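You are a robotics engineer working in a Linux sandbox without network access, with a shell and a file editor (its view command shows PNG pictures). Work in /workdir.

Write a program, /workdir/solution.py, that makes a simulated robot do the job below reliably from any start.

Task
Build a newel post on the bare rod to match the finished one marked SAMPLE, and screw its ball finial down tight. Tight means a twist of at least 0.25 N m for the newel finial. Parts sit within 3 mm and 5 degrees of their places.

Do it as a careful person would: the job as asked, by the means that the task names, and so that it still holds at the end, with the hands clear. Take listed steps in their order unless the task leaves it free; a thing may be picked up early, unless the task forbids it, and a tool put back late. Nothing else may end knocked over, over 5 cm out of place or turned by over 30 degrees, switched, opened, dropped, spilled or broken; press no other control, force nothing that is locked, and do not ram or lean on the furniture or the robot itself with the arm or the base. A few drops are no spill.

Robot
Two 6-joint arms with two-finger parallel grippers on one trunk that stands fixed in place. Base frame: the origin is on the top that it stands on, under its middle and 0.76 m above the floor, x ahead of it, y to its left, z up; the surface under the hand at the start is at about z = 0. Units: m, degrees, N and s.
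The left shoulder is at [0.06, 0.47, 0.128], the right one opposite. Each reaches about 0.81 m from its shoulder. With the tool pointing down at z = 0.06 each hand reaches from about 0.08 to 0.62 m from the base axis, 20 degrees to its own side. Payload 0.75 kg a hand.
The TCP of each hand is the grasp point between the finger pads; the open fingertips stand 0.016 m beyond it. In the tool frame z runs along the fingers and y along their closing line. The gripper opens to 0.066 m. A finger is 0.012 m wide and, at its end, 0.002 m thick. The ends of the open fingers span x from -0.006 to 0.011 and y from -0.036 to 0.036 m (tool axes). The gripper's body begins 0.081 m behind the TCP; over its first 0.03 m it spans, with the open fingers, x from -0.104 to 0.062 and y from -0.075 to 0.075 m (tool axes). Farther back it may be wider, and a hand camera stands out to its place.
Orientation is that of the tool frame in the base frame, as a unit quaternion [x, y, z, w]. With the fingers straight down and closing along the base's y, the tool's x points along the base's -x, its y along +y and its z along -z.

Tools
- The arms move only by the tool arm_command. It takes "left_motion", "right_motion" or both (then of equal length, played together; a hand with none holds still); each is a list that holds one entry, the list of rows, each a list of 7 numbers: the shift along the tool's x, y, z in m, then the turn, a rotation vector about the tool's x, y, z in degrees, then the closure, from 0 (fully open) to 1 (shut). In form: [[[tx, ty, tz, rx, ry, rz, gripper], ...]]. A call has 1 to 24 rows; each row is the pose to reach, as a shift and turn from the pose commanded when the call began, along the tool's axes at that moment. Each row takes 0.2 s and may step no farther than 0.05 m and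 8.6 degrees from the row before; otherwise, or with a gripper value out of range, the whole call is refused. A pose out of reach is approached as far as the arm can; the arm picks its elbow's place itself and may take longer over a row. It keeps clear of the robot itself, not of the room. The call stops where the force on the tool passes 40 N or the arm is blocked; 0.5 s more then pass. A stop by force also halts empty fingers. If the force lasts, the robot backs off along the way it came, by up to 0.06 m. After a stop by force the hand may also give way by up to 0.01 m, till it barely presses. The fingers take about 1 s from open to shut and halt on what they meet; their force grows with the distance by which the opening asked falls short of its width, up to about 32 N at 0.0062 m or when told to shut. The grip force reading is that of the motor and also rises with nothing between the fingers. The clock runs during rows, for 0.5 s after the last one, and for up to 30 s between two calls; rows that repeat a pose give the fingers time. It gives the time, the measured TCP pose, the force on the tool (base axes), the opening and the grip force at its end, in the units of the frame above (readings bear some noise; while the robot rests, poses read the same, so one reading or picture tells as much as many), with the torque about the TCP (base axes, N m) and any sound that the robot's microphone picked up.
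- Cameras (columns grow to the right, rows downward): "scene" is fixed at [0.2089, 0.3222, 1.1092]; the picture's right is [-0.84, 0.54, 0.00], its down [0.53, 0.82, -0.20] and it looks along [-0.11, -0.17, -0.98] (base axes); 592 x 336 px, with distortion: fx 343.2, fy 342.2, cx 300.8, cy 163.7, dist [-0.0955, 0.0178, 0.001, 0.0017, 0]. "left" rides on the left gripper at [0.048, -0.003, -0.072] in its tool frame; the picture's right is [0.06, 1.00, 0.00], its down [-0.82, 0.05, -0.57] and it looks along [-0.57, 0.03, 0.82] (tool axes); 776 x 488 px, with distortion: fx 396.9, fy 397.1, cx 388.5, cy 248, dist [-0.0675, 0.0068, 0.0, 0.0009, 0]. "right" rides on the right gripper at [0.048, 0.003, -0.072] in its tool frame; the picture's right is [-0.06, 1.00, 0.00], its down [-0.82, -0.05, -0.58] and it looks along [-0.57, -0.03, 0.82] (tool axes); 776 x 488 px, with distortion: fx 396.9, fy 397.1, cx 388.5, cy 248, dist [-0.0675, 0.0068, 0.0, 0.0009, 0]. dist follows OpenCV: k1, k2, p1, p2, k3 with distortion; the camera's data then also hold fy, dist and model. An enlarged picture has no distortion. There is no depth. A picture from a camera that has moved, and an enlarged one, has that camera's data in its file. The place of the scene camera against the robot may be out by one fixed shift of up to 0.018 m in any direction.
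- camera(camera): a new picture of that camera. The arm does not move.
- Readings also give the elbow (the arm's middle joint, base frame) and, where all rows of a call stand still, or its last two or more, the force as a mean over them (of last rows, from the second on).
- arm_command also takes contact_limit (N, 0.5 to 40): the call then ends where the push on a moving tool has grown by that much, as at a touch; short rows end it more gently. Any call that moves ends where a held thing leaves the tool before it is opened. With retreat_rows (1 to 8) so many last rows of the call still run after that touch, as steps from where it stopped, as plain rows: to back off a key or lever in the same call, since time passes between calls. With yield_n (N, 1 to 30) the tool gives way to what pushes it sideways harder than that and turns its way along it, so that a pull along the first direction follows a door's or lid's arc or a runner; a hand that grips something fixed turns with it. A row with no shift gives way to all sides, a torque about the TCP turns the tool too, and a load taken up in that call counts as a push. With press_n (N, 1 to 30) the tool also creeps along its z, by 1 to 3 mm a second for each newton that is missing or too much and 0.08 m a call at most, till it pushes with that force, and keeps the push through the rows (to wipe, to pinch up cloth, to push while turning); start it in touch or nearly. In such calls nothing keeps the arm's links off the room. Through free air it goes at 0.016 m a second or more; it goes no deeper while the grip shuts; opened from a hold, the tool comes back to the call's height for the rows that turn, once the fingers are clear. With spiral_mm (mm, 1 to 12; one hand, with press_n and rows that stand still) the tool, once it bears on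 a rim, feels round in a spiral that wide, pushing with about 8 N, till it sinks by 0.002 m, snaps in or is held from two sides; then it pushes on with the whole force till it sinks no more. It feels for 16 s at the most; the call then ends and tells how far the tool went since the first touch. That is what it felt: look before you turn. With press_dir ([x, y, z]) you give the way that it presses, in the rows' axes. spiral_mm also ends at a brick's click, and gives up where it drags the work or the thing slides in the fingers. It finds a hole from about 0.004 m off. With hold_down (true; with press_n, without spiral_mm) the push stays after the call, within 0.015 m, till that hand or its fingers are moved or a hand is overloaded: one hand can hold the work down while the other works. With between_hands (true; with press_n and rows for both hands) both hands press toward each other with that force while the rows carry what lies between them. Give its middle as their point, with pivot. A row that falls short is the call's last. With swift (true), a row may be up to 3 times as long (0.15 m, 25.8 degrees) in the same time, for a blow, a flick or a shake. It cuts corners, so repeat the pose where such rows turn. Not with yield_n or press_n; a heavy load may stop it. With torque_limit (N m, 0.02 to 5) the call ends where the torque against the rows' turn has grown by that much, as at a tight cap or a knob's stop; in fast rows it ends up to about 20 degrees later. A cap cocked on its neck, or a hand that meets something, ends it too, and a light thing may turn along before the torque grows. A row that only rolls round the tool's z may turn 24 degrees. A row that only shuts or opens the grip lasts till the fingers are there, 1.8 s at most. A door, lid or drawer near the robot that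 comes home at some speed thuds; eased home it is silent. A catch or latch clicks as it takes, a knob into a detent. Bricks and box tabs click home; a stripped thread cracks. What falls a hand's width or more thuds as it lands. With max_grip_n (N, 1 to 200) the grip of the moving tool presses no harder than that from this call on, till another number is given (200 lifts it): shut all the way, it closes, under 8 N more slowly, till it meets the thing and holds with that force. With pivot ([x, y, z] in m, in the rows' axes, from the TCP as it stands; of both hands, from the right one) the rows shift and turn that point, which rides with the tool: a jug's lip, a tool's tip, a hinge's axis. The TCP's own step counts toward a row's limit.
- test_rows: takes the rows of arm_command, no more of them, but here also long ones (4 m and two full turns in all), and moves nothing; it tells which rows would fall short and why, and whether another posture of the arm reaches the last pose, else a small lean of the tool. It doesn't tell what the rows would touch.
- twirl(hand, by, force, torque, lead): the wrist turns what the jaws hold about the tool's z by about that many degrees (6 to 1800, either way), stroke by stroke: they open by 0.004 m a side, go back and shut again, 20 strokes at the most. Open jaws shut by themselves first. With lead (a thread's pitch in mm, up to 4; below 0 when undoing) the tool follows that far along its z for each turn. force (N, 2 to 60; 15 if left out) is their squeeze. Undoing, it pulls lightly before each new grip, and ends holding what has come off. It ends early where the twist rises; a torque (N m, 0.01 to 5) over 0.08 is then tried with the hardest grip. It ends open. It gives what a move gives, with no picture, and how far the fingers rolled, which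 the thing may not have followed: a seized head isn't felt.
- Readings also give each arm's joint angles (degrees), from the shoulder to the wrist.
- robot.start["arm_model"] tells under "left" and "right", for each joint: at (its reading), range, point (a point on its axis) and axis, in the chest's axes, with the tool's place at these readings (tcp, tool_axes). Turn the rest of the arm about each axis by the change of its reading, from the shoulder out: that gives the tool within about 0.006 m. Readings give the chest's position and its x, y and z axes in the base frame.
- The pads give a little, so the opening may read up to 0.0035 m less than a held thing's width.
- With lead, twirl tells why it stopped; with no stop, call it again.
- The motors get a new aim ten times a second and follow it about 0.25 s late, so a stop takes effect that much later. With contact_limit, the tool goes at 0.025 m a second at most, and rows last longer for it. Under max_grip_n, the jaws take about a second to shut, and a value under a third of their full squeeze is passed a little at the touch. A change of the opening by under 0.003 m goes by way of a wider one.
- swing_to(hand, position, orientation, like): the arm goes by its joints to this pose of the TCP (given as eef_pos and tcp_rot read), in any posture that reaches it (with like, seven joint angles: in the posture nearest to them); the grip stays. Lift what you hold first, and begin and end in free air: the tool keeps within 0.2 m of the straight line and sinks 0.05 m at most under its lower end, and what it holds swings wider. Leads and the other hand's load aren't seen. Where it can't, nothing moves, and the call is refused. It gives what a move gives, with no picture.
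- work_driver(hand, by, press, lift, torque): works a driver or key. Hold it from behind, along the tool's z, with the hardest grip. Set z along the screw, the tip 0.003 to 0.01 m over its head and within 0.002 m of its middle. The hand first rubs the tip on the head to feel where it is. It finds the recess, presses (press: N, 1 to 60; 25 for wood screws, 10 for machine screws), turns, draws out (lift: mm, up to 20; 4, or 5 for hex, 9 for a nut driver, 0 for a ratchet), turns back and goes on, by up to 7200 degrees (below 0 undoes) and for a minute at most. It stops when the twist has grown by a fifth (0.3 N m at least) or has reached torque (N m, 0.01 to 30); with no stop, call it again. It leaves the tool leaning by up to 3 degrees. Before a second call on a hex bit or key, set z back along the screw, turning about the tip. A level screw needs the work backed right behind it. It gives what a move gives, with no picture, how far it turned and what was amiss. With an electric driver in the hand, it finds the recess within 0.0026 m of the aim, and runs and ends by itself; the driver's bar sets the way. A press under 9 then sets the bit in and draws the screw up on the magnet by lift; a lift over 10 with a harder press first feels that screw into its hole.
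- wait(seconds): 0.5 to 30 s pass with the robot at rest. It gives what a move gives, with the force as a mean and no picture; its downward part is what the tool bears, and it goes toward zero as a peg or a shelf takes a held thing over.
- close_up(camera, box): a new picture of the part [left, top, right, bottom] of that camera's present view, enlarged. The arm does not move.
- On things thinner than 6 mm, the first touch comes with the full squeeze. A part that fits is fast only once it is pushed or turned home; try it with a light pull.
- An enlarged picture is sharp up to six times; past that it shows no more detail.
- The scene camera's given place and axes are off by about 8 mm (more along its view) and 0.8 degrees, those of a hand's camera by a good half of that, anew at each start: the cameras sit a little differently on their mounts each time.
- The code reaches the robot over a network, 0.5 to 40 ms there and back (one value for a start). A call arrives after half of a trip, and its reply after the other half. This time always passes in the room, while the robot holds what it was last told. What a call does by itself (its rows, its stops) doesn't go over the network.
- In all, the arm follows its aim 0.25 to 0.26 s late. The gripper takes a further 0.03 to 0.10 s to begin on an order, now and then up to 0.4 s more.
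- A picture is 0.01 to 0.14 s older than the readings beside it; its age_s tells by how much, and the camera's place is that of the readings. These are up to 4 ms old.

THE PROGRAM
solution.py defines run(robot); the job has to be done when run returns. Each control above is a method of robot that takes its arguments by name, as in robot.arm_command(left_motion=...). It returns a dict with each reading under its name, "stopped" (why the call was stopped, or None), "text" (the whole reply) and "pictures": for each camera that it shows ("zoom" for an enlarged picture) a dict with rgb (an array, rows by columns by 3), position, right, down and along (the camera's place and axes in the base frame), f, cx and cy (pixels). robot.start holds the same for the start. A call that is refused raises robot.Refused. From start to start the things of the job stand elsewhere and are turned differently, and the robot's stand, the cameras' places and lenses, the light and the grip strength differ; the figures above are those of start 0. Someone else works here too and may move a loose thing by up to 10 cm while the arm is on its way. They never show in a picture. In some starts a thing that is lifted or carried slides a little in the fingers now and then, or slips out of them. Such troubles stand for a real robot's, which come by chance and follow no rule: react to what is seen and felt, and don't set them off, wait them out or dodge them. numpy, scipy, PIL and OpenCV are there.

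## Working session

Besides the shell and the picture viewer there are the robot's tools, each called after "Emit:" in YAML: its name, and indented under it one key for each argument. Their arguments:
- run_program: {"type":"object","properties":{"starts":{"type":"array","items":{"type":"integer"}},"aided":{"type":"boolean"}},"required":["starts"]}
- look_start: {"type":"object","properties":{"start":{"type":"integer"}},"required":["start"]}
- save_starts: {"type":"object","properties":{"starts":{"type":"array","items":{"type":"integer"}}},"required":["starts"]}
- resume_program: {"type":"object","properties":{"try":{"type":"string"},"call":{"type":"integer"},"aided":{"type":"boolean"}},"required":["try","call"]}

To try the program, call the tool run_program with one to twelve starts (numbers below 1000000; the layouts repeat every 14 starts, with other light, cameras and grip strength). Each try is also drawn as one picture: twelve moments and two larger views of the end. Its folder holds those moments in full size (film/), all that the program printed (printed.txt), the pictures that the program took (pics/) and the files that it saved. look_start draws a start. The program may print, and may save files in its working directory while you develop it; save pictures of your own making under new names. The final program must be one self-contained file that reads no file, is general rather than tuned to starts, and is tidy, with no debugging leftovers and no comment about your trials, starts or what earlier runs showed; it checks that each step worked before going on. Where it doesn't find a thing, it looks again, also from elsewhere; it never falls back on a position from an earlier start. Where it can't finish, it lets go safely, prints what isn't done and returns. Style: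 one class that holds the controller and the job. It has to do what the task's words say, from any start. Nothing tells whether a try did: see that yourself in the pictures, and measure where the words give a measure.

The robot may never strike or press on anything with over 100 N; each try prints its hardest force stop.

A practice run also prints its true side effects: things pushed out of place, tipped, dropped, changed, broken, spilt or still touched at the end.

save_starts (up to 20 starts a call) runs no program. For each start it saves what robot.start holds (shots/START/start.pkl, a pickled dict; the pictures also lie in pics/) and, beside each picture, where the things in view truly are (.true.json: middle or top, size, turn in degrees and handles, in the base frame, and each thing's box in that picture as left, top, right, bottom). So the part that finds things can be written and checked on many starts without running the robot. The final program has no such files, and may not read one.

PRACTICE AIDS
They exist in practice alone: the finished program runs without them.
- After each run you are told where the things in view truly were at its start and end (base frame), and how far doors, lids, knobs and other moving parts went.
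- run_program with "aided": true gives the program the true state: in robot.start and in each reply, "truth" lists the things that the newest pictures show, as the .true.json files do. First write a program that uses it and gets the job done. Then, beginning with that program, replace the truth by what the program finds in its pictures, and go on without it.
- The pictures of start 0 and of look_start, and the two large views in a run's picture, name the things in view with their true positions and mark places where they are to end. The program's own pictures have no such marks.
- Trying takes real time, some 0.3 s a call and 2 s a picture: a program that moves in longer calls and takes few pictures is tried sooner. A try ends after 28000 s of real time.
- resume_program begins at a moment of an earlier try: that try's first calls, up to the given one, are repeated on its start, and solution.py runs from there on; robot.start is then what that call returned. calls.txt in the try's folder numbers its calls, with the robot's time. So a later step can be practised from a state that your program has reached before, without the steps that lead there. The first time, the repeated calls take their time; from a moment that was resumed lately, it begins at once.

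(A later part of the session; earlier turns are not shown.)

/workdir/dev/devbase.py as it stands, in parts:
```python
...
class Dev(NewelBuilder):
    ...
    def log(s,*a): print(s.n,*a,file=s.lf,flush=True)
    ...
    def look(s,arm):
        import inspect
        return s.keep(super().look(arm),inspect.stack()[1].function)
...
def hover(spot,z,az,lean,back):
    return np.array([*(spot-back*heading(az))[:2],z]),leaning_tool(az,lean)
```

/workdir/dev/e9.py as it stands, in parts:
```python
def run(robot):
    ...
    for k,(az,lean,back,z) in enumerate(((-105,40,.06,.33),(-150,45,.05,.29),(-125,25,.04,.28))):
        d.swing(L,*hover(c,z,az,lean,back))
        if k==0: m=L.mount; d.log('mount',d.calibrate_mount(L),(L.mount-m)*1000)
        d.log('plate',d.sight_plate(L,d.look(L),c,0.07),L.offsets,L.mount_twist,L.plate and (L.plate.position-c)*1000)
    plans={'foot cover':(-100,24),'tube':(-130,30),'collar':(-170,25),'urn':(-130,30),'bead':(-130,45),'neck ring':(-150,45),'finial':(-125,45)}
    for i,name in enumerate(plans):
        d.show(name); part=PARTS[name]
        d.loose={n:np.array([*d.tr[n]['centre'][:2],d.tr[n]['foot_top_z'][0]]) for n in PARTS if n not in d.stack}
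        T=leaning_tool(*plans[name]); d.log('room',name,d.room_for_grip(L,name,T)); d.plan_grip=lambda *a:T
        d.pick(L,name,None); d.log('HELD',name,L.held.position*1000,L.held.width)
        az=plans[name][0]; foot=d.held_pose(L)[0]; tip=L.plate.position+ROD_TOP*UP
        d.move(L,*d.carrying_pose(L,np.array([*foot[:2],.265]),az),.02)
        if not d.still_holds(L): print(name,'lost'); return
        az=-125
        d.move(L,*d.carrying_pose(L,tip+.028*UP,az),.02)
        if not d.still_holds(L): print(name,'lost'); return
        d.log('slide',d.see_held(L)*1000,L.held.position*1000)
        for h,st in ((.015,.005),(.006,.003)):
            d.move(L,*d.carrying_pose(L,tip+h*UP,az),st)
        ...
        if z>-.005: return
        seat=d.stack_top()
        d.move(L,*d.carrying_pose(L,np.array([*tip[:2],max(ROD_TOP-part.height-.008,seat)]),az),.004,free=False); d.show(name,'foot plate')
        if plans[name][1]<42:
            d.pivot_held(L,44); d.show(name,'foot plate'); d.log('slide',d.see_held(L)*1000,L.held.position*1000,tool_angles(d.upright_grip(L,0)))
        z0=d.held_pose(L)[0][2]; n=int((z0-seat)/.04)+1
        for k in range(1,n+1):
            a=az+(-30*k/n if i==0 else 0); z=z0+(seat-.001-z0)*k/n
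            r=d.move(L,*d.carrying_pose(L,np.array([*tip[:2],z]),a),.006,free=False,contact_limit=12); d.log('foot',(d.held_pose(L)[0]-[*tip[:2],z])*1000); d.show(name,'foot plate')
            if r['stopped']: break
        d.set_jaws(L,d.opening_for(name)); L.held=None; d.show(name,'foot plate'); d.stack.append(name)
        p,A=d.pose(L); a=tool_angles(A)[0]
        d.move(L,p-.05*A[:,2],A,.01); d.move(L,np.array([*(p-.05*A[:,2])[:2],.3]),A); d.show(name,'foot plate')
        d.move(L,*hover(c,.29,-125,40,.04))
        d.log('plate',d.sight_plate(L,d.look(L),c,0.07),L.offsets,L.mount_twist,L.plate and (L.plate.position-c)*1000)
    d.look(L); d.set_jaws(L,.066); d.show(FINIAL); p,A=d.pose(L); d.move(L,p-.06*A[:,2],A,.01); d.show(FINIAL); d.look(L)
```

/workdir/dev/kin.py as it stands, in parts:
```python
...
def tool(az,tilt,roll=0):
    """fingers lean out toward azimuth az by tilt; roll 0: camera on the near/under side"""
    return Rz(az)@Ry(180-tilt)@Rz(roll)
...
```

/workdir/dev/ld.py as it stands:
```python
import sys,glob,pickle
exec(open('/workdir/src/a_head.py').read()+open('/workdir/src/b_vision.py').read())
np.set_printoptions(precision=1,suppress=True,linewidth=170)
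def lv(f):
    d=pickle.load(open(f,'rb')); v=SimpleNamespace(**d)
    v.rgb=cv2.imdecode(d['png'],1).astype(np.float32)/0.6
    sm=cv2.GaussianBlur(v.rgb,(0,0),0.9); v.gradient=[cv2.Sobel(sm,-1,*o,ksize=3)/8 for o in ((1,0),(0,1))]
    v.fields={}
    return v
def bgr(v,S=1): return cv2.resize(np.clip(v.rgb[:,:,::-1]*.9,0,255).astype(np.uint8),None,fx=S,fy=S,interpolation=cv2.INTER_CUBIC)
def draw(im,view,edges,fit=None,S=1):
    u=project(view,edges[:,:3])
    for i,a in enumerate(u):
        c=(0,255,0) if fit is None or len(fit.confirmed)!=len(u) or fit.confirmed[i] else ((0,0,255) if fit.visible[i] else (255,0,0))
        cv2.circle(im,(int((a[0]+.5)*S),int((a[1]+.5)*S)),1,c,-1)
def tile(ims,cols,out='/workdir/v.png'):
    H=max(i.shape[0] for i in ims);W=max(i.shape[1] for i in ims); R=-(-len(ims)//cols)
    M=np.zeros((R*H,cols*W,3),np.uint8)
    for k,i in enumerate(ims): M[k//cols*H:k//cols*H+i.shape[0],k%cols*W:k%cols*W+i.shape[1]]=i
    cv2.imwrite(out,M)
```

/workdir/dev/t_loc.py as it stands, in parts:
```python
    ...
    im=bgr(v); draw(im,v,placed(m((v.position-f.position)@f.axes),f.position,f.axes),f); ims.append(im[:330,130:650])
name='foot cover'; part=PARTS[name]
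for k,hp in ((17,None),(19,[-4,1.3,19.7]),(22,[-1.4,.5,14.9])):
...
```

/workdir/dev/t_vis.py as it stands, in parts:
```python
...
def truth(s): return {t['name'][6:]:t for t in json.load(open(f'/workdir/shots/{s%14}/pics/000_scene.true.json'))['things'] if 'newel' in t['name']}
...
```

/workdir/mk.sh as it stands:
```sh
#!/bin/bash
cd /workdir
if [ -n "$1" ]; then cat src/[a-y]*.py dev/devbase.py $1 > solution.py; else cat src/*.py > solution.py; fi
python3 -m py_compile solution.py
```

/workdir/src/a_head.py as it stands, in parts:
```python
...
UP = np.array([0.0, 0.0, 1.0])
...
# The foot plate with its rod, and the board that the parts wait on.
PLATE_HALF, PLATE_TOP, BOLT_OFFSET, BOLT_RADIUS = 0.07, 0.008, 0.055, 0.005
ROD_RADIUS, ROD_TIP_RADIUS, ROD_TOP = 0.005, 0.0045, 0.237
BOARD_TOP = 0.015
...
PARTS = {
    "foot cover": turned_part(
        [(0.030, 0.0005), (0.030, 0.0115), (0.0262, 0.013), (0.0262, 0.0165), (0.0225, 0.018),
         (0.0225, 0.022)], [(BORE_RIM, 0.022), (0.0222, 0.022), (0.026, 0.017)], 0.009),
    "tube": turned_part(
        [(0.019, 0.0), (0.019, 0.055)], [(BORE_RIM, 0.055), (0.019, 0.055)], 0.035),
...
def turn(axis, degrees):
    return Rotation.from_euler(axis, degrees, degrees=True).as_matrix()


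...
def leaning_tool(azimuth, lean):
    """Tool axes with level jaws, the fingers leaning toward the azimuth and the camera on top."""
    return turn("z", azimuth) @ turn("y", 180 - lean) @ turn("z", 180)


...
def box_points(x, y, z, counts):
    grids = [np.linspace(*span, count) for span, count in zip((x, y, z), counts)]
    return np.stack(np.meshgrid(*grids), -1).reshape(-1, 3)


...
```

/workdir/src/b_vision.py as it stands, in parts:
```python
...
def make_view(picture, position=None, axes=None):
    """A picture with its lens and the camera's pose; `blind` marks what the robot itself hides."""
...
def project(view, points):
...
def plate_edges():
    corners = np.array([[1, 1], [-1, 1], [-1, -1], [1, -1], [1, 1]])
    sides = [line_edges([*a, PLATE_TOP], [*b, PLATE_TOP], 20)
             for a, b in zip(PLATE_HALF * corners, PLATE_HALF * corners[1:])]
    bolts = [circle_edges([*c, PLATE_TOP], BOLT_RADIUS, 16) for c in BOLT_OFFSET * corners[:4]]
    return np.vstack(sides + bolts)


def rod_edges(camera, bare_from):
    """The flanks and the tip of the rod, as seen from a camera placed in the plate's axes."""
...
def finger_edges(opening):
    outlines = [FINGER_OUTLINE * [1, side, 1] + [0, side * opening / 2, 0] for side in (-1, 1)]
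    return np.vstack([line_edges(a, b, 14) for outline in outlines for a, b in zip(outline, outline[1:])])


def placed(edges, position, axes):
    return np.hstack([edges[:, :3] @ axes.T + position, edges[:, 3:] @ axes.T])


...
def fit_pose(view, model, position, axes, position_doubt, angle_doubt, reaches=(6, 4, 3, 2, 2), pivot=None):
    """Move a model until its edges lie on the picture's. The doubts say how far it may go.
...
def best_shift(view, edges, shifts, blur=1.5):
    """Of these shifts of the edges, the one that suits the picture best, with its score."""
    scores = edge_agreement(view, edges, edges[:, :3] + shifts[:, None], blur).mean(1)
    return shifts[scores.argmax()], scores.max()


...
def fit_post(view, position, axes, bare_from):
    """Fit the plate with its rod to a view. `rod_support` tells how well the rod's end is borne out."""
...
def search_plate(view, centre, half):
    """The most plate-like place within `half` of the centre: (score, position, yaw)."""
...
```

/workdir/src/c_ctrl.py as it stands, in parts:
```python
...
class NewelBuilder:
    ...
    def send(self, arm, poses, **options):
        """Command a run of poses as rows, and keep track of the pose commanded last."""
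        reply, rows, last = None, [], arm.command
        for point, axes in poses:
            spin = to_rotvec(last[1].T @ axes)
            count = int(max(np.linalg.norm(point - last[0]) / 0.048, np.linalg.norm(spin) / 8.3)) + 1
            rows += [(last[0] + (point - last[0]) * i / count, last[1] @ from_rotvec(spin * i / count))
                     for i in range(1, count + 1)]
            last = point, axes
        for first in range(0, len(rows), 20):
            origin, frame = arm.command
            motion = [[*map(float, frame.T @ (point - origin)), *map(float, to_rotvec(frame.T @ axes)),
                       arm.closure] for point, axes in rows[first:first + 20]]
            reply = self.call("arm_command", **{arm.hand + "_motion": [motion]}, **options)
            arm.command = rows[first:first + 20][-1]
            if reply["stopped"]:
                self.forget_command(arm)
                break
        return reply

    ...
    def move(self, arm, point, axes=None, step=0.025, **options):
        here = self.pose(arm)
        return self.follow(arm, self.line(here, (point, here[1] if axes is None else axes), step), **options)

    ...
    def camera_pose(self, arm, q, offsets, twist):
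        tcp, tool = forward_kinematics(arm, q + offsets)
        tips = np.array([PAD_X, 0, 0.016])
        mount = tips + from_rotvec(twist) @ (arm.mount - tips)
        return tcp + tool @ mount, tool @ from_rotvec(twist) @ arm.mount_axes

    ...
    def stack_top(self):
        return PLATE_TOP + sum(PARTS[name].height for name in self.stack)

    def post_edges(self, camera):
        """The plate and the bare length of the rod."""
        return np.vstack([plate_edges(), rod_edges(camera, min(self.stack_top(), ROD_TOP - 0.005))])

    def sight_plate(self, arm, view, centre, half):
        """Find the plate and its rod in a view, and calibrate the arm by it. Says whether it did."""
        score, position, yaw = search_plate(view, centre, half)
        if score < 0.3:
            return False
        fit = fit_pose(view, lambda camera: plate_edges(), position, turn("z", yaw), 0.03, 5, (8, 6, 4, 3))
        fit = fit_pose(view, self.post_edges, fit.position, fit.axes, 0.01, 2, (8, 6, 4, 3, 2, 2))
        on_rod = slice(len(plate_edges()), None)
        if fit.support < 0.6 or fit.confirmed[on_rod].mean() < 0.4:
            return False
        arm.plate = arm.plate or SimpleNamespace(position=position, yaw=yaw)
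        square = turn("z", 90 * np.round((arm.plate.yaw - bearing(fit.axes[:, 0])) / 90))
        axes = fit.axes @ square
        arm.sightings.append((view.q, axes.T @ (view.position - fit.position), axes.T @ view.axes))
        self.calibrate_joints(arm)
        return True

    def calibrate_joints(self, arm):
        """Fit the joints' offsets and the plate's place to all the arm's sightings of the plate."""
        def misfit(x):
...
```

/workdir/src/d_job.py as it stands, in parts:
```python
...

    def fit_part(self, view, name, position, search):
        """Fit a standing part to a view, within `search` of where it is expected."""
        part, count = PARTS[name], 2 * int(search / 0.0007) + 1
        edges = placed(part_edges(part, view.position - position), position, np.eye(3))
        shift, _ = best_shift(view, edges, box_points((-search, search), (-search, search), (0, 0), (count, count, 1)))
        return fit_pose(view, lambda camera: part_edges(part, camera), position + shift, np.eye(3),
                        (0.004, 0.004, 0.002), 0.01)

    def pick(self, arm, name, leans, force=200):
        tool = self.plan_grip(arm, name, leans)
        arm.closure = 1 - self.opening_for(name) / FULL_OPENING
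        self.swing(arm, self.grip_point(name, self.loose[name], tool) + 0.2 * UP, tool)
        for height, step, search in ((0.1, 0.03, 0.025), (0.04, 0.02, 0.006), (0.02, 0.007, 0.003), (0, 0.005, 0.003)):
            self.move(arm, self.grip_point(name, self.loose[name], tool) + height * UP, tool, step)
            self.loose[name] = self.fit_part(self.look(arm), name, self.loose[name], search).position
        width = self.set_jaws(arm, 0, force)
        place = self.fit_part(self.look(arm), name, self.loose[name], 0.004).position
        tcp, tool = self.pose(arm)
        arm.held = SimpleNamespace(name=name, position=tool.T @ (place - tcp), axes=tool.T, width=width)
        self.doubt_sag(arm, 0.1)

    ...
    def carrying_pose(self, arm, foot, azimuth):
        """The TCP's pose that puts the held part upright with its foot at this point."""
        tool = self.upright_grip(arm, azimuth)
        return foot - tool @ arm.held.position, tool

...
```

View /workdir/v.png

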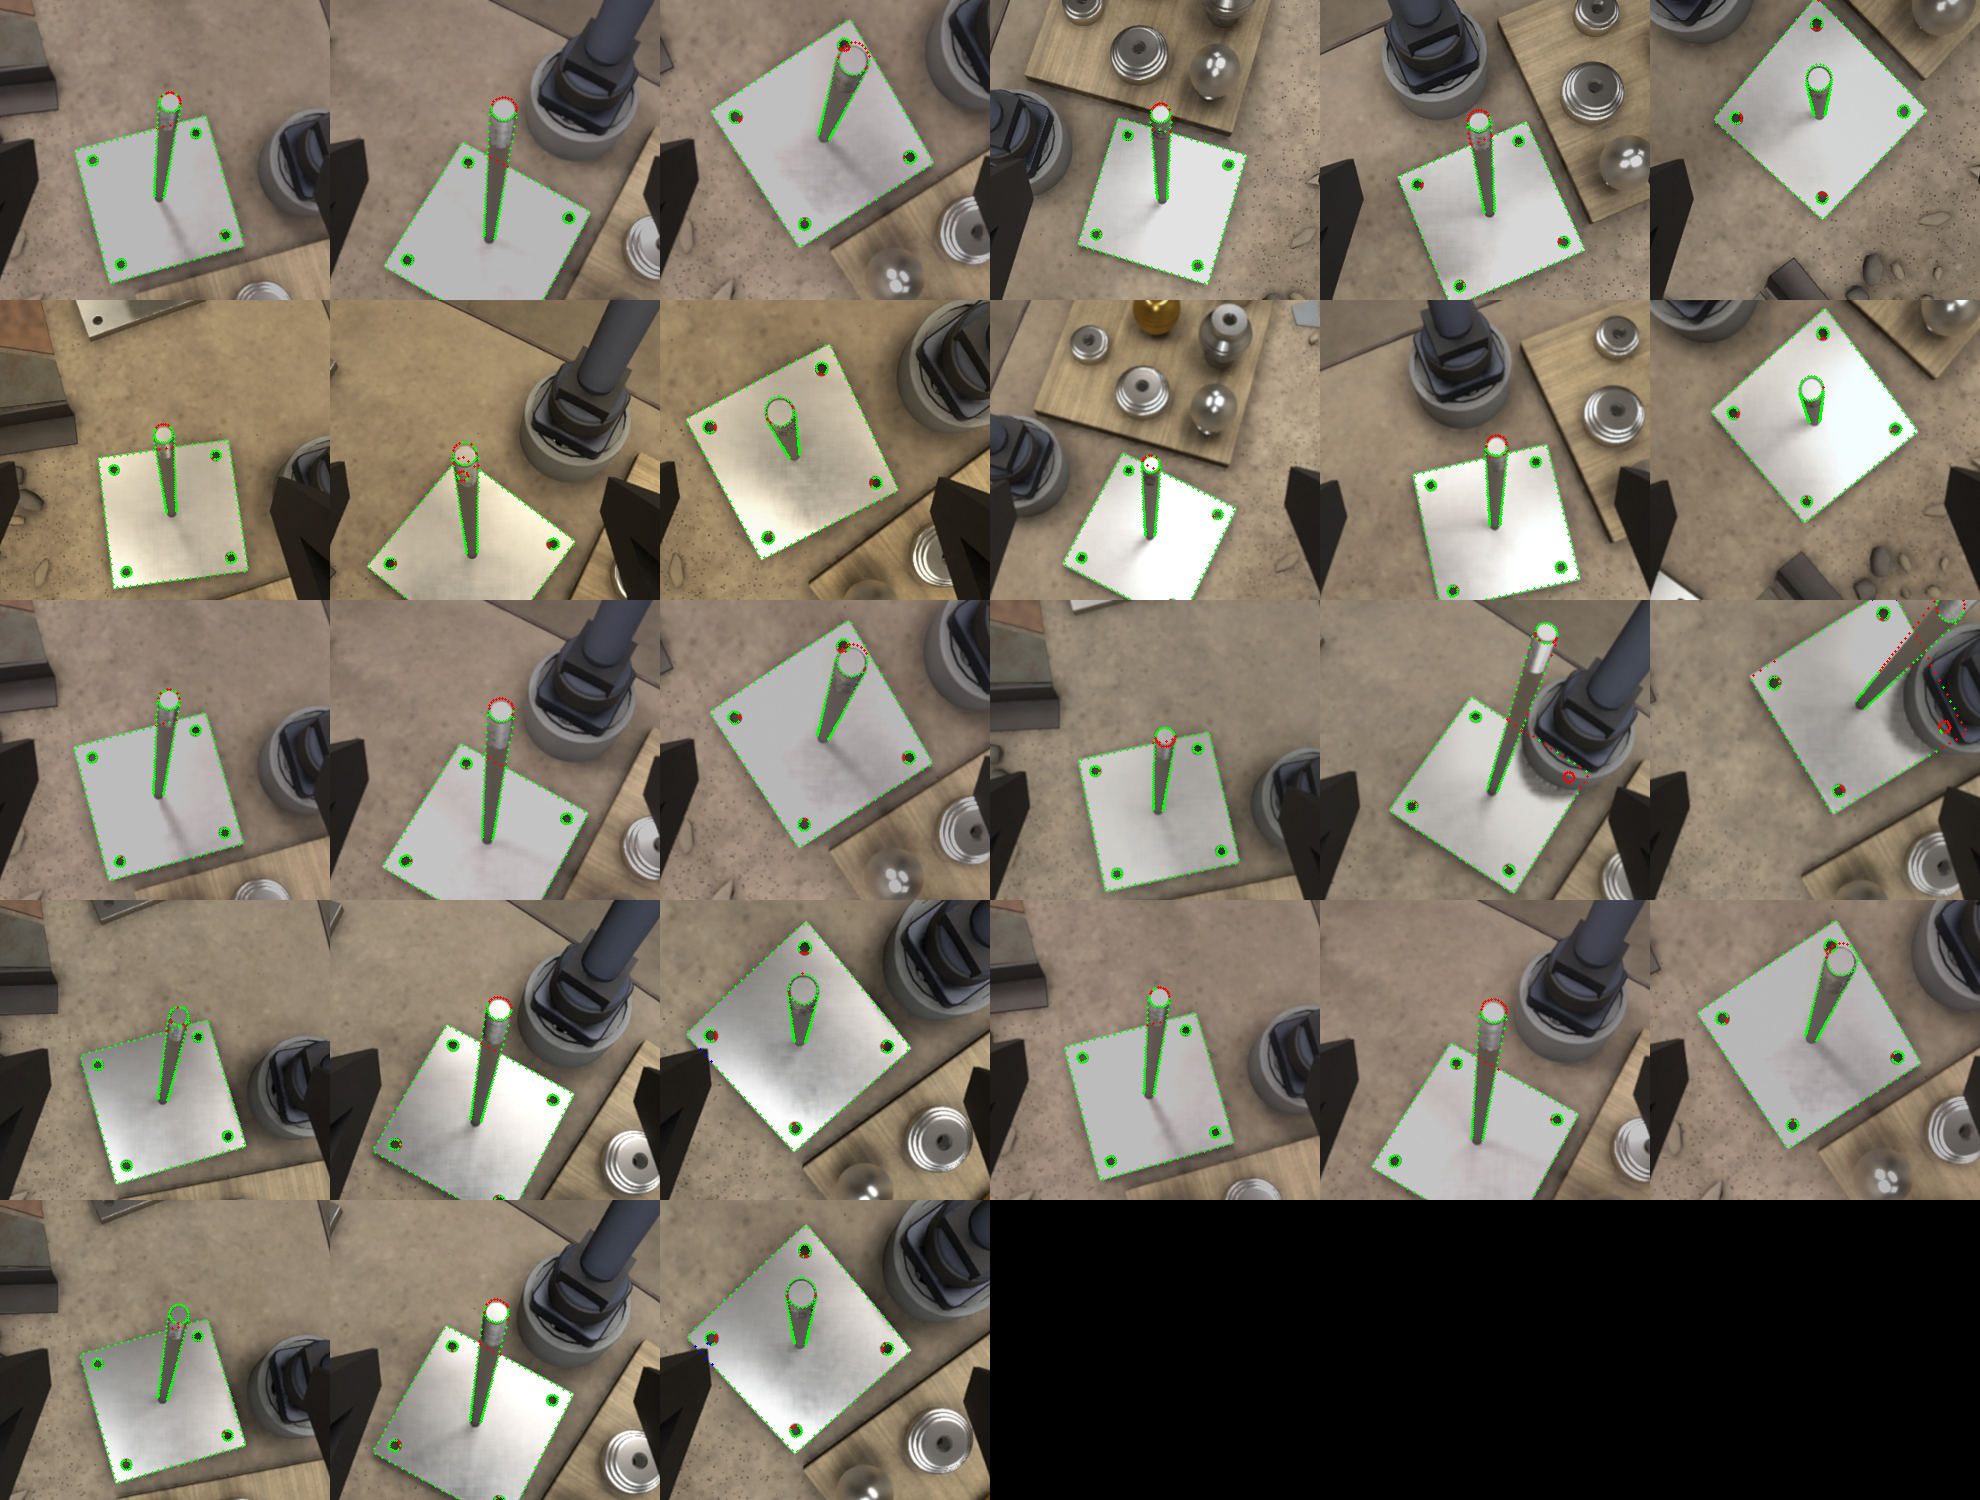

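```bash
cd /workdir && cat > dev/t_post2.py <<'EOF'
exec(open('/workdir/dev/ld.py').read())
V=[]
for f in sorted(glob.glob('/workdir/runs/013_start[15]/view_00[357]_run.pkl')+glob.glob('/workdir/runs/008*/view_00[68]_run.pkl')+glob.glob('/workdir/runs/008*/view_0[12][0913]_run.pkl')):
    v=lv(f); c=np.array([*v.truth['foot plate']['centre'][:2],0]); s,pos,yaw=search_plate(v,c,.07); V.append((v,fit_post(v,pos,turn('z',yaw),.008)))
def ev():
    F=[fit_post(v,f.position,f.axes,.008) for v,f in V]
    return '%.3f tip %.3f bolts %.3f sides %.3f'%(np.mean([f.support for f in F]),np.mean([f.confirmed[-24:].mean() for f in F]),np.mean([f.confirmed[80:144].mean() for f in F]),np.mean([f.confirmed[:80].mean() for f in F]))
for ROD_TIP_RADIUS in (.0038,.0040,.0042): print(ROD_TIP_RADIUS,ev())
ROD_TIP_RADIUS=.004
for BOLT_OFFSET,BOLT_RADIUS in ((.055,.0045),(.0545,.005),(.0555,.005),(.054,.005),(.055,.0055),(.056,.005),(.0555,.0045)): print(BOLT_OFFSET,BOLT_RADIUS,ev())
ims=[]
for v,f in V[:12]:
    for P in (f.position+f.axes[:,2]*ROD_TOP,f.position+f.axes@[.055,.055,.008]):
        u=project(v,P).astype(int); im=bgr(v,6); e=placed(np.vstack([plate_edges(),rod_edges((v.position-f.position)@f.axes,.008)]),f.position,f.axes); draw(im,v,e,None,6)
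        ims.append(im[max(6*u[1]-120,0):6*u[1]+120,6*u[0]-120:6*u[0]+120])
tile(ims,8)
EOF
python3 dev/t_post2.py
```

```text
0.0038 0.960 tip 0.995 bolts 0.899 sides 0.970
0.004 0.965 tip 0.998 bolts 0.914 sides 0.970
0.0042 0.961 tip 0.977 bolts 0.910 sides 0.969
0.055 0.0045 0.896 tip 0.979 bolts 0.672 sides 0.969
0.0545 0.005 0.982 tip 0.993 bolts 0.982 sides 0.969
0.0555 0.005 0.892 tip 0.998 bolts 0.650 sides 0.969
0.054 0.005 0.979 tip 0.977 bolts 0.978 sides 0.969
0.055 0.0055 0.972 tip 0.995 bolts 0.942 sides 0.970
0.056 0.005 0.818 tip 0.998 bolts 0.379 sides 0.970
0.0555 0.0045 0.883 tip 0.998 bolts 0.617 sides 0.969
```

View /workdir/v.png

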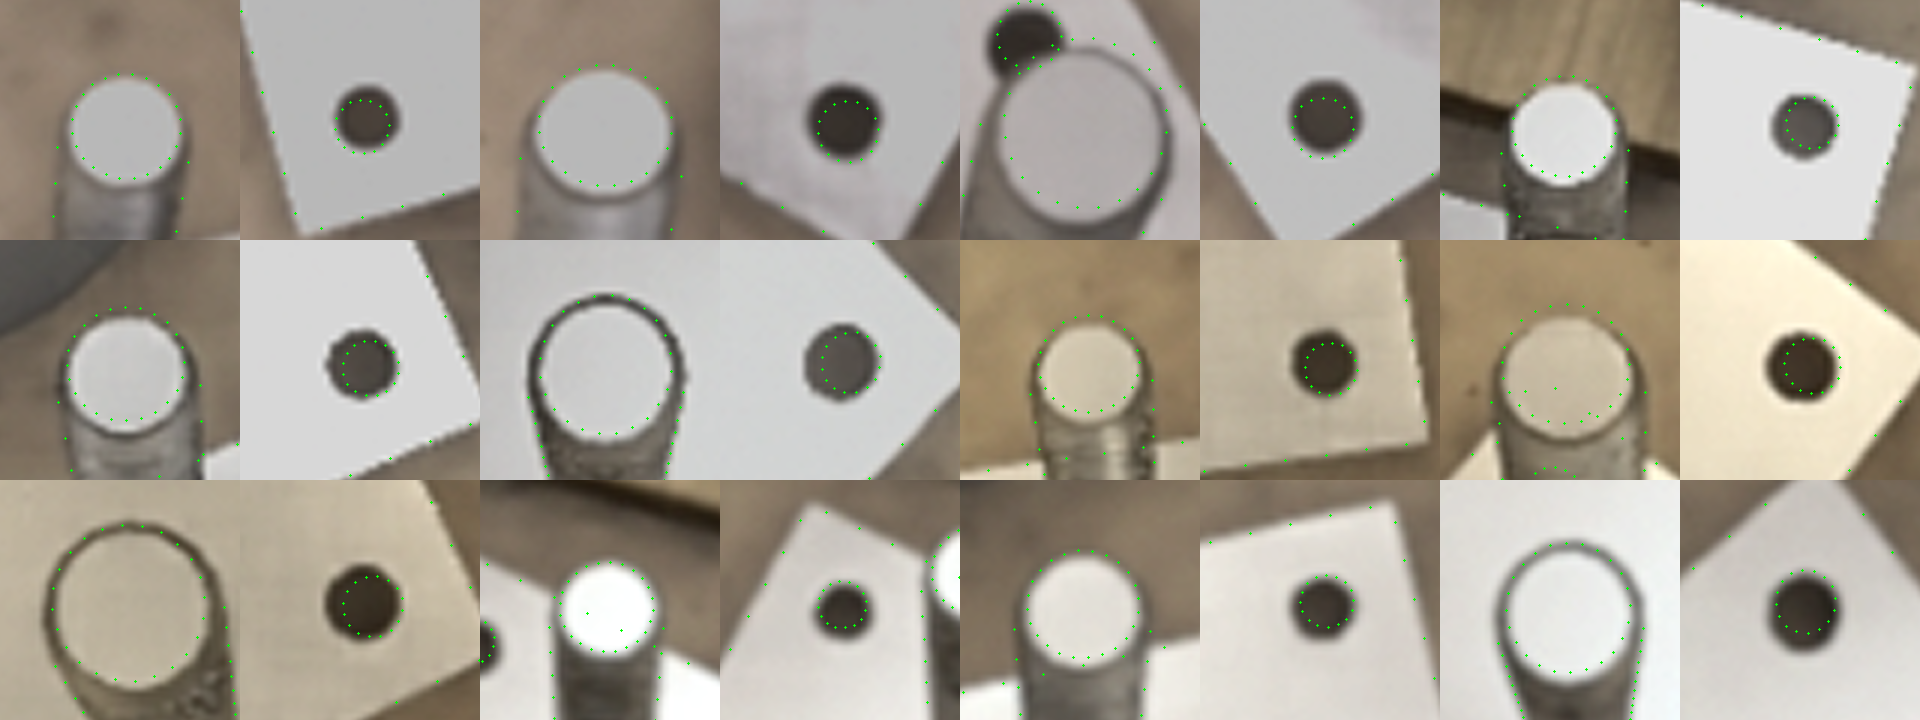

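```bash
cd /workdir && python3 - <<'EOF'
s=open('src/a_head.py').read()
s=s.replace("0.07, 0.008, 0.055, 0.005","0.07, 0.008, 0.0542, 0.0054").replace("0.005, 0.0045, 0.237","0.005, 0.004, 0.237")
open('src/a_head.py','w').write(s)
s=open('src/c_ctrl.py').read()
a=s.index("    def post_edges"); b=s.index("    def sight_plate")
s=s[:a]+s[b:]
a=s.index("        fit = fit_pose(view, lambda camera: plate_edges()"); b=s.index("        arm.plate = arm.plate or")
s=s[:a]+"""        fit = fit_post(view, position, turn("z", yaw), min(self.stack_top(), ROD_TOP - 0.005))
        if fit.support < 0.6 or fit.rod_support < 0.6:
            return False
"""+s[b:]
s=s.replace("""        self.calibrate_joints(arm)
        return True
""","""        self.calibrate_joints(arm)
        position, frame = self.camera_pose(arm, view.q, arm.offsets, arm.mount_twist)
        arm.tip = position + frame @ view.axes.T @ (fit.position + ROD_TOP * axes[:, 2] - view.position)
        return True
""")
open('src/c_ctrl.py','w').write(s)
s=open('src/d_job.py').read()
a=s.index("    def fit_part"); b=s.index("    def pick")
s=s[:a]+s[b:]
s=s.replace("self.fit_part(self.look(arm), name, self.loose[name], search)","fit_part(self.look(arm), PARTS[name], self.loose[name], search, 0.008)").replace("self.fit_part(self.look(arm), name, self.loose[name], 0.004)","fit_part(self.look(arm), PARTS[name], self.loose[name], 0.004, 0.004)")
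open('src/d_job.py','w').write(s)
s=open('dev/e9.py').read()
s=s.replace("        T=leaning_tool(*plans[name]);","""        d.move(L,*hover(c,.275,-125,plans[name][1],.02))
        d.log('plate',d.sight_plate(L,d.look(L),c,0.07),L.offsets,L.mount_twist,L.plate and (L.plate.position-c)*1000,(L.tip-c)*1000)
        T=leaning_tool(*plans[name]);""").replace("tip=L.plate.position+ROD_TOP*UP","tip=L.tip")
s=s.replace("""        d.move(L,*hover(c,.29,-125,40,.04))
        d.log('plate',d.sight_plate(L,d.look(L),c,0.07),L.offsets,L.mount_twist,L.plate and (L.plate.position-c)*1000)
""","")
s=s.replace("d.move(L,*d.carrying_pose(L,np.array([*tip[:2],z]),a),.006","d.move(L,*d.carrying_pose(L,np.array([*tip[:2],z+tip[2]-ROD_TOP]),a),.006")
open('dev/e9.py','w').write(s)
s=open('dev/devbase.py').read()
s+='''
_fp=fit_part
def fit_part(*a):
    f=_fp(*a); DEV.log('fit',f.position*1000,'%.2f'%f.support); return f
'''
s=s.replace("s.n=0;","global DEV; DEV=s; s.n=0;")
open('dev/devbase.py','w').write(s)
EOF
./mk.sh dev/e9.py
```

```text
(no output)
```

Emit:
run_program:
  starts: [1]
  aided: true

```text
start 1: the program ran to its end; ended at 70 s after 67 calls; force stops 0; side effects: newel tube is still touched; picture: runs/015_start1/film.png
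truly, at the start (base frame, m): newel foot plate middle [0.139, -0.016, 0.118], turned -84.0 degrees; newel foot cover middle [0.09, 0.125, 0.026], turned -90.0 degrees; newel tube middle [0.16, 0.285, 0.043], turned -90.0 degrees; newel collar middle [0.03, 0.285, 0.023], turned -90.0 degrees; newel urn middle [0.16, 0.2, 0.045], turned -90.0 degrees; newel bead middle [0.078, 0.22, 0.038], turned -90.0 degrees; newel neck ring middle [0.015, 0.165, 0.023], turned -90.0 degrees; newel finial middle [0.17, 0.115, 0.045], turned -90.0 degrees; gear wheel middle [0.512, -0.521, 0.04], turned -90.0 degrees; cement flake middle [0.394, -0.38, 0.002], turned 29.0 degrees; cement flake middle [0.458, -0.39, 0.002], turned 71.0 degrees; cement flake middle [0.448, -0.354, 0.002], turned 48.0 degrees; cement flake middle [0.487, -0.335, 0.002], turned 35.0 degrees; wire end middle [0.461, -0.314, 0.001], turned -47.0 degrees; cement flake middle [0.426, -0.3, 0.002], turned 13.0 degrees; rusty plate middle [0.296, -0.332, 0.002], turned -90.0 degrees
truly, at the end (base frame, m): newel foot plate middle [0.139, -0.018, 0.118], turned -84.0 degrees; newel foot cover middle [0.14, -0.018, 0.021], turned -126.0 degrees; newel tube middle [0.139, -0.018, 0.263], turned -86.0 degrees; newel collar middle [0.03, 0.285, 0.023], turned -90.0 degrees; newel urn middle [0.16, 0.2, 0.045], turned -90.0 degrees; newel bead middle [0.078, 0.22, 0.038], turned -90.0 degrees; newel neck ring middle [0.015, 0.165, 0.023], turned -90.0 degrees; newel finial middle [0.17, 0.115, 0.045], turned -90.0 degrees; gear wheel middle [0.512, -0.521, 0.04], turned -90.0 degrees; cement flake middle [0.394, -0.38, 0.002], turned 29.0 degrees; cement flake middle [0.458, -0.39, 0.002], turned 71.0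 degrees; cement flake middle [0.448, -0.354, 0.002], turned 48.0 degrees; cement flake middle [0.487, -0.335, 0.002], turned 35.0 degrees; wire end middle [0.461, -0.314, 0.001], turned -47.0 degrees; cement flake middle [0.426, -0.3, 0.002], turned 13.0 degrees; rusty plate middle [0.296, -0.332, 0.002], turned -90.0 degrees
foot cover err [1. 0.] depth -10.0 true -12
tube err [-2. -1.] depth -2.7 true -3
```

```bash
cd /workdir && cat runs/015_start1/dev.log | cut -c1-190 | sed "s/arm_command/ac/; s/'foot plate'/P/; s/'foot cover'/C/"
```

```text
1 swing_to l t 2.4 p [155.3  43.3 332. ] az -105 lean 40.0 F [-3.2, 10.6, -6.8] w 65.9 0.1  
2 mount True [  0.2  -4.3 -11.8]
3 plate True [-0.   0.5  0.4 -1.2  0.7 -0.3] [0. 0. 0.] [-1.8  6.4  0. ]
4 swing_to l t 4.9 p [182.6   8.5 287.6] az -150 lean 44.5 F [-8.8, 14.3, -7.3] w 65.9 0.0  
5 plate True [ 0.   0.5  0.5 -2.7 -0.7  2.4] [-0.  -0.3 -0. ] [9.2 2.9 0. ]
6 swing_to l t 6.7 p [160.8  15.2 277.9] az -126 lean 25.2 F [7.0, -15.6, 8.0] w 65.9 0.0  
7 plate True [-0.   0.5  0.5 -2.7 -0.6  2.2] [-0.1 -0.3 -0. ] [8.5 2.9 0. ]
8 TRUTH (C, [0.09, 0.125, 0.026], 0, -90.0)
9 ac l t 8.2 p [150.8   1.8 277.7] az -125 lean 24.3 F [-2.7, 13.9, -8.0] w 65.9 0.0  
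10 plate True [-0.   0.5  0.5 -2.7 -0.6  2.1] [-0.1 -0.2 -0. ] [8.2 2.8 0. ] [  7.3   2.4 237.8]
10 room foot cover 0.006382050834079101
11 swing_to l t 10.5 p [ 90.4 132.2 237.2] az -100 lean 24.8 F [2.4, -11.0, 5.7] w 65.9 0.1  
12 ac l t 11.9 p [ 89.9 131.5 130.2] az -100 lean 23.5 F [1.9, 0.4, 4.9] w 65.9 0.0  
13 fit [ 94.7 130.1   4.8] 0.85
14 ac l t 13.8 p [ 96.1 136.4  60. ] az -100 lean 23.6 F [-0.3, -1.8, 5.2] w 65.9 0.1  
15 fit [ 93.6 130.2  18.4] 0.91
16 ac l t 14.8 p [ 95.  136.   55.2] az -100 lean 23.8 F [1.2, -0.8, 6.6] w 65.9 0.0  
17 fit [ 93.4 130.4  18.6] 0.92
18 ac l t 16.4 p [ 94.  136.   36.7] az -100 lean 24.1 F [2.7, -0.7, 6.9] w 65.9 0.0  
19 fit [ 93.4 130.9  18.4] 0.92
20 ac l t 18.1 p [ 93.9 136.1  36.4] az -100 lean 24.0 F [0.2, 1.4, 9.2] w 57.8 32.4 {'max_grip_n': 200} 
21 fit [ 91.4 131.1  18.5] 0.90
21 HELD foot cover [-2.4  1.6 18.5] 0.0578
22 ac l t 21.5 p [ 93.  135.5 283.3] az -100 lean 24.1 F [-2.1, 7.5, -8.7] w 57.8 32.9  
23 ac l t 23.6 p [150.5  -9.6 281. ] az -125 lean 23.9 F [-6.1, 14.6, -9.1] w 57.8 32.5  
24 slide 0.27955875548235587 [-2.3  1.9 18.4]
25 ac l t 24.9 p [151.8 -12.  268.1] az -125 lean 24.0 F [6.2, -19.3, 7.4] w 57.8 32.9  
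26 ac l t 26.1 p [151.3 -10.1 262.1] az -125 lean 24.3 F [7.5, -18.6, 6.7] w 57.8 32.8  
27 TRUTH (C, [0.14, -0.016, 0.253], 1, -115.0) (P, [0.139, -0.016, 0.118], 0, -84.0)
28 ac l t 28.5 p [151.2  -9.7 245.6] az -125 lean 24.2 F [5.2, -18.9, 6.5] w 57.8 32.9  
29 TRUTH (C, [0.14, -0.017, 0.237], 1, -115.0) (P, [0.139, -0.016, 0.118], 0, -84.0)
30 ac l t 30.3 p [150.8  -9.5 225.1] az -125 lean 24.3 F [5.9, -17.4, 5.6] w 57.8 32.4  
31 TRUTH (C, [0.14, -0.017, 0.217], 1, -115.0) (P, [0.139, -0.016, 0.118], 0, -84.0)
32 ac l t 31.7 p [150.5  -9.5 225. ] az -125 lean 24.4 F [5.9, -18.0, 4.4] w 58.4 7.8 {'max_grip_n': 5} 
33 ac l t 35.0 p [153.3  -5.5 222.2] az -125 lean 43.6 F [7.2, -10.4, 2.2] w 58.6 7.0  
34 ac l t 36.4 p [153.3  -5.5 222.3] az -125 lean 43.7 F [5.1, -9.2, 0.4] w 57.6 30.8 {'max_grip_n': 200} 
35 TRUTH (C, [0.139, -0.017, 0.217], 1, -115.0) (P, [0.139, -0.016, 0.118], 0, -84.0)
36 slide 6.583217389837454 [-9.2  2.3 20.2] (np.float64(0.0), np.float64(46.57074252747657))
37 ac l t 39.8 p [154.5  -6.8 180.2] az -131 lean 46.1 F [-0.7, 6.0, 4.9] w 57.6 30.9 {'contact_limit': 12} 
37 foot [ 1.2  2.  -2.9]
38 TRUTH (C, [0.139, -0.019, 0.175], 1, -121.0) (P, [0.139, -0.018, 0.118], 0, -84.0)
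39 ac l t 42.1 p [155.1  -7.3 149. ] az -136 lean 46.1 F [4.7, -5.9, 1.9] w 57.6 30.9 {'contact_limit': 12} stopped in row 6 (left hand): the force on the tool changed by as much as
39 foot [1.4 2.3 4.8]
40 TRUTH (C, [0.14, -0.019, 0.144], 1, -126.0) (P, [0.139, -0.018, 0.118], 0, -84.0)
41 ac l t 43.7 p [155.4  -7.1 148.2] az -136 lean 46.1 F [4.1, -5.3, 1.6] w 66.2 0.1 {'max_grip_n': 200} 
42 TRUTH (C, [0.14, -0.018, 0.021], 0, -126.0) (P, [0.139, -0.018, 0.118], 0, -84.0)
43 ac l t 45.3 p [180.9  17.3 198.3] az -135 lean 46.7 F [-0.7, -0.7, -7.5] w 66.2 0.1  
44 ac l t 46.8 p [182.4  17.2 298.5] az -135 lean 46.1 F [-8.2, 12.3, -6.7] w 66.2 0.0  
45 TRUTH (C, [0.14, -0.018, 0.021], 0, -126.0) (P, [0.139, -0.018, 0.118], 0, -84.0)
46 TRUTH ('tube', [0.16, 0.285, 0.043], 0, -90.0)
47 ac l t 48.3 p [152.5  -2.1 276.5] az -125 lean 30.1 F [-4.5, 14.4, -8.2] w 66.2 0.1  
48 plate True [-0.   0.5  0.5 -2.7 -0.6  2.2] [-0.1 -0.2 -0. ] [8.2 2.6 0. ] [  8.    1.7 237.6]
48 room tube 0.03295945596477262
49 swing_to l t 50.8 p [162.  291.9 256. ] az -131 lean 29.7 F [7.1, -6.2, 4.2] w 66.2 0.1  
50 ac l t 52.1 p [164.8 289.1 152.9] az -130 lean 30.4 F [-0.4, -0.6, 5.5] w 53.9 0.0  
51 fit [162.7 292.1  13.3] 1.00
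52 ac l t 53.5 p [166.4 298.   94.5] az -130 lean 30.0 F [-0.1, -0.4, 6.4] w 53.9 0.0  
53 fit [161.7 292.9  14.6] 1.00
54 ac l t 54.9 p [166.8 298.6  75.9] az -130 lean 29.8 F [0.4, 0.9, 5.5] w 53.9 0.1  
55 fit [161.7 293.   15.2] 1.00
56 ac l t 56.4 p [165.2 298.7  56.2] az -130 lean 30.0 F [0.1, -0.9, 7.0] w 53.9 0.0  
57 fit [161.2 293.4  15.5] 0.91
58 ac l t 58.3 p [165.1 298.8  55.4] az -130 lean 30.0 F [2.5, 3.1, 6.4] w 37.1 32.7 {'max_grip_n': 200} 
59 fit [159.4 294.7  15.8] 0.88
59 HELD tube [-13.9   1.8  37.8] 0.0371
60 ac l t 61.6 p [165.  300.4 304.7] az -130 lean 30.0 F [-5.8, 3.0, -8.7] w 37.1 32.9  
61 ac l t 65.4 p [151.1 -10.7 302.1] az -125 lean 29.5 F [-5.6, 14.5, -10.6] w 37.1 32.6  
62 slide 3.454190716692825 [-16.    1.9  35. ]
63 ac l t 66.9 p [150.5 -10.3 288.9] az -125 lean 33.3 F [5.2, -16.2, 5.8] w 37.1 33.3  
64 ac l t 68.1 p [150.9 -10.3 280.2] az -125 lean 33.0 F [6.1, -18.0, 6.8] w 37.1 32.5  
65 TRUTH ('tube', [0.137, -0.019, 0.27], 3, -86.0) (P, [0.139, -0.018, 0.118], 0, -84.0)
66 ac l t 70.3 p [152.3  -8.9 273. ] az -125 lean 33.6 F [5.9, -13.9, 9.5] w 37.1 33.0  
67 TRUTH ('tube', [0.139, -0.018, 0.263], 4, -86.0) (P, [0.139, -0.018, 0.118], 0, -84.0)
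```

```bash
cd /workdir
cat > dev/t_fing.py <<'EOF'
exec(open('/workdir/dev/ld.py').read())
import json
def load(png):
    p=json.load(open(png[:-4]+'.json')); p['rgb']=cv2.imread(png)[:,:,::-1].copy(); return p
ims=[]
for run in ('015_start1','013_start0','013_start5'):
    s=pickle.load(open('/workdir/shots/%s/start.pkl'%run.split('start')[1],'rb')); cam=make_view(s['pictures']['left']); tool=np.array(s['arm_model']['left']['tool_axes']).T
    mount=tool.T@(cam.position-s['left_eef_pos']); ma=tool.T@cam.axes
    v=make_view(load('/workdir/runs/%s/pics/002_left.png'%run),mount,ma); edges=finger_edges(.066)
    shifts = box_points((-0.014, 0.014), (-0.014, 0.014), (-0.012, 0.012), (41, 41, 13)) @ v.axes.T
    shift,sc=best_shift(v,edges,shifts); f=fit_pose(v,lambda c:edges,shift,np.eye(3),.003,.01,reaches=(4,3,2))
    print(run,mount*1000,shift*1000,sc,f.position*1000,f.support)
    v.rgb=255*(v.rgb/255)**.5; im=bgr(v,3); draw(im,v,placed(edges,f.position,np.eye(3)),f,3); ims+=[im[300:1000,200:1000],im[300:1000,1400:2200]]
tile([cv2.resize(i,None,fx=.8,fy=.8,interpolation=cv2.INTER_AREA) for i in ims[0::2]+ims[1::2]],3)
EOF
python3 dev/t_fing.py
```

```text
015_start1 [ 46.6  -2.1 -71.4] [-0.3  4.2 11.8] 0.4701791948836508 [-0.2  4.3 12. ] 0.7142857142857143
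013_start0 [ 47.   -4.  -71.4] [-2.8  0.9  5.3] 0.544484305975403 [-2.7  1.1  4.5] 0.8571428571428571
013_start5 [ 47.7  -1.2 -71.3] [ 7.8  5.8 -2.1] 0.4599443735058366 [ 8.   6.  -1.2] 0.8690476190476191
```

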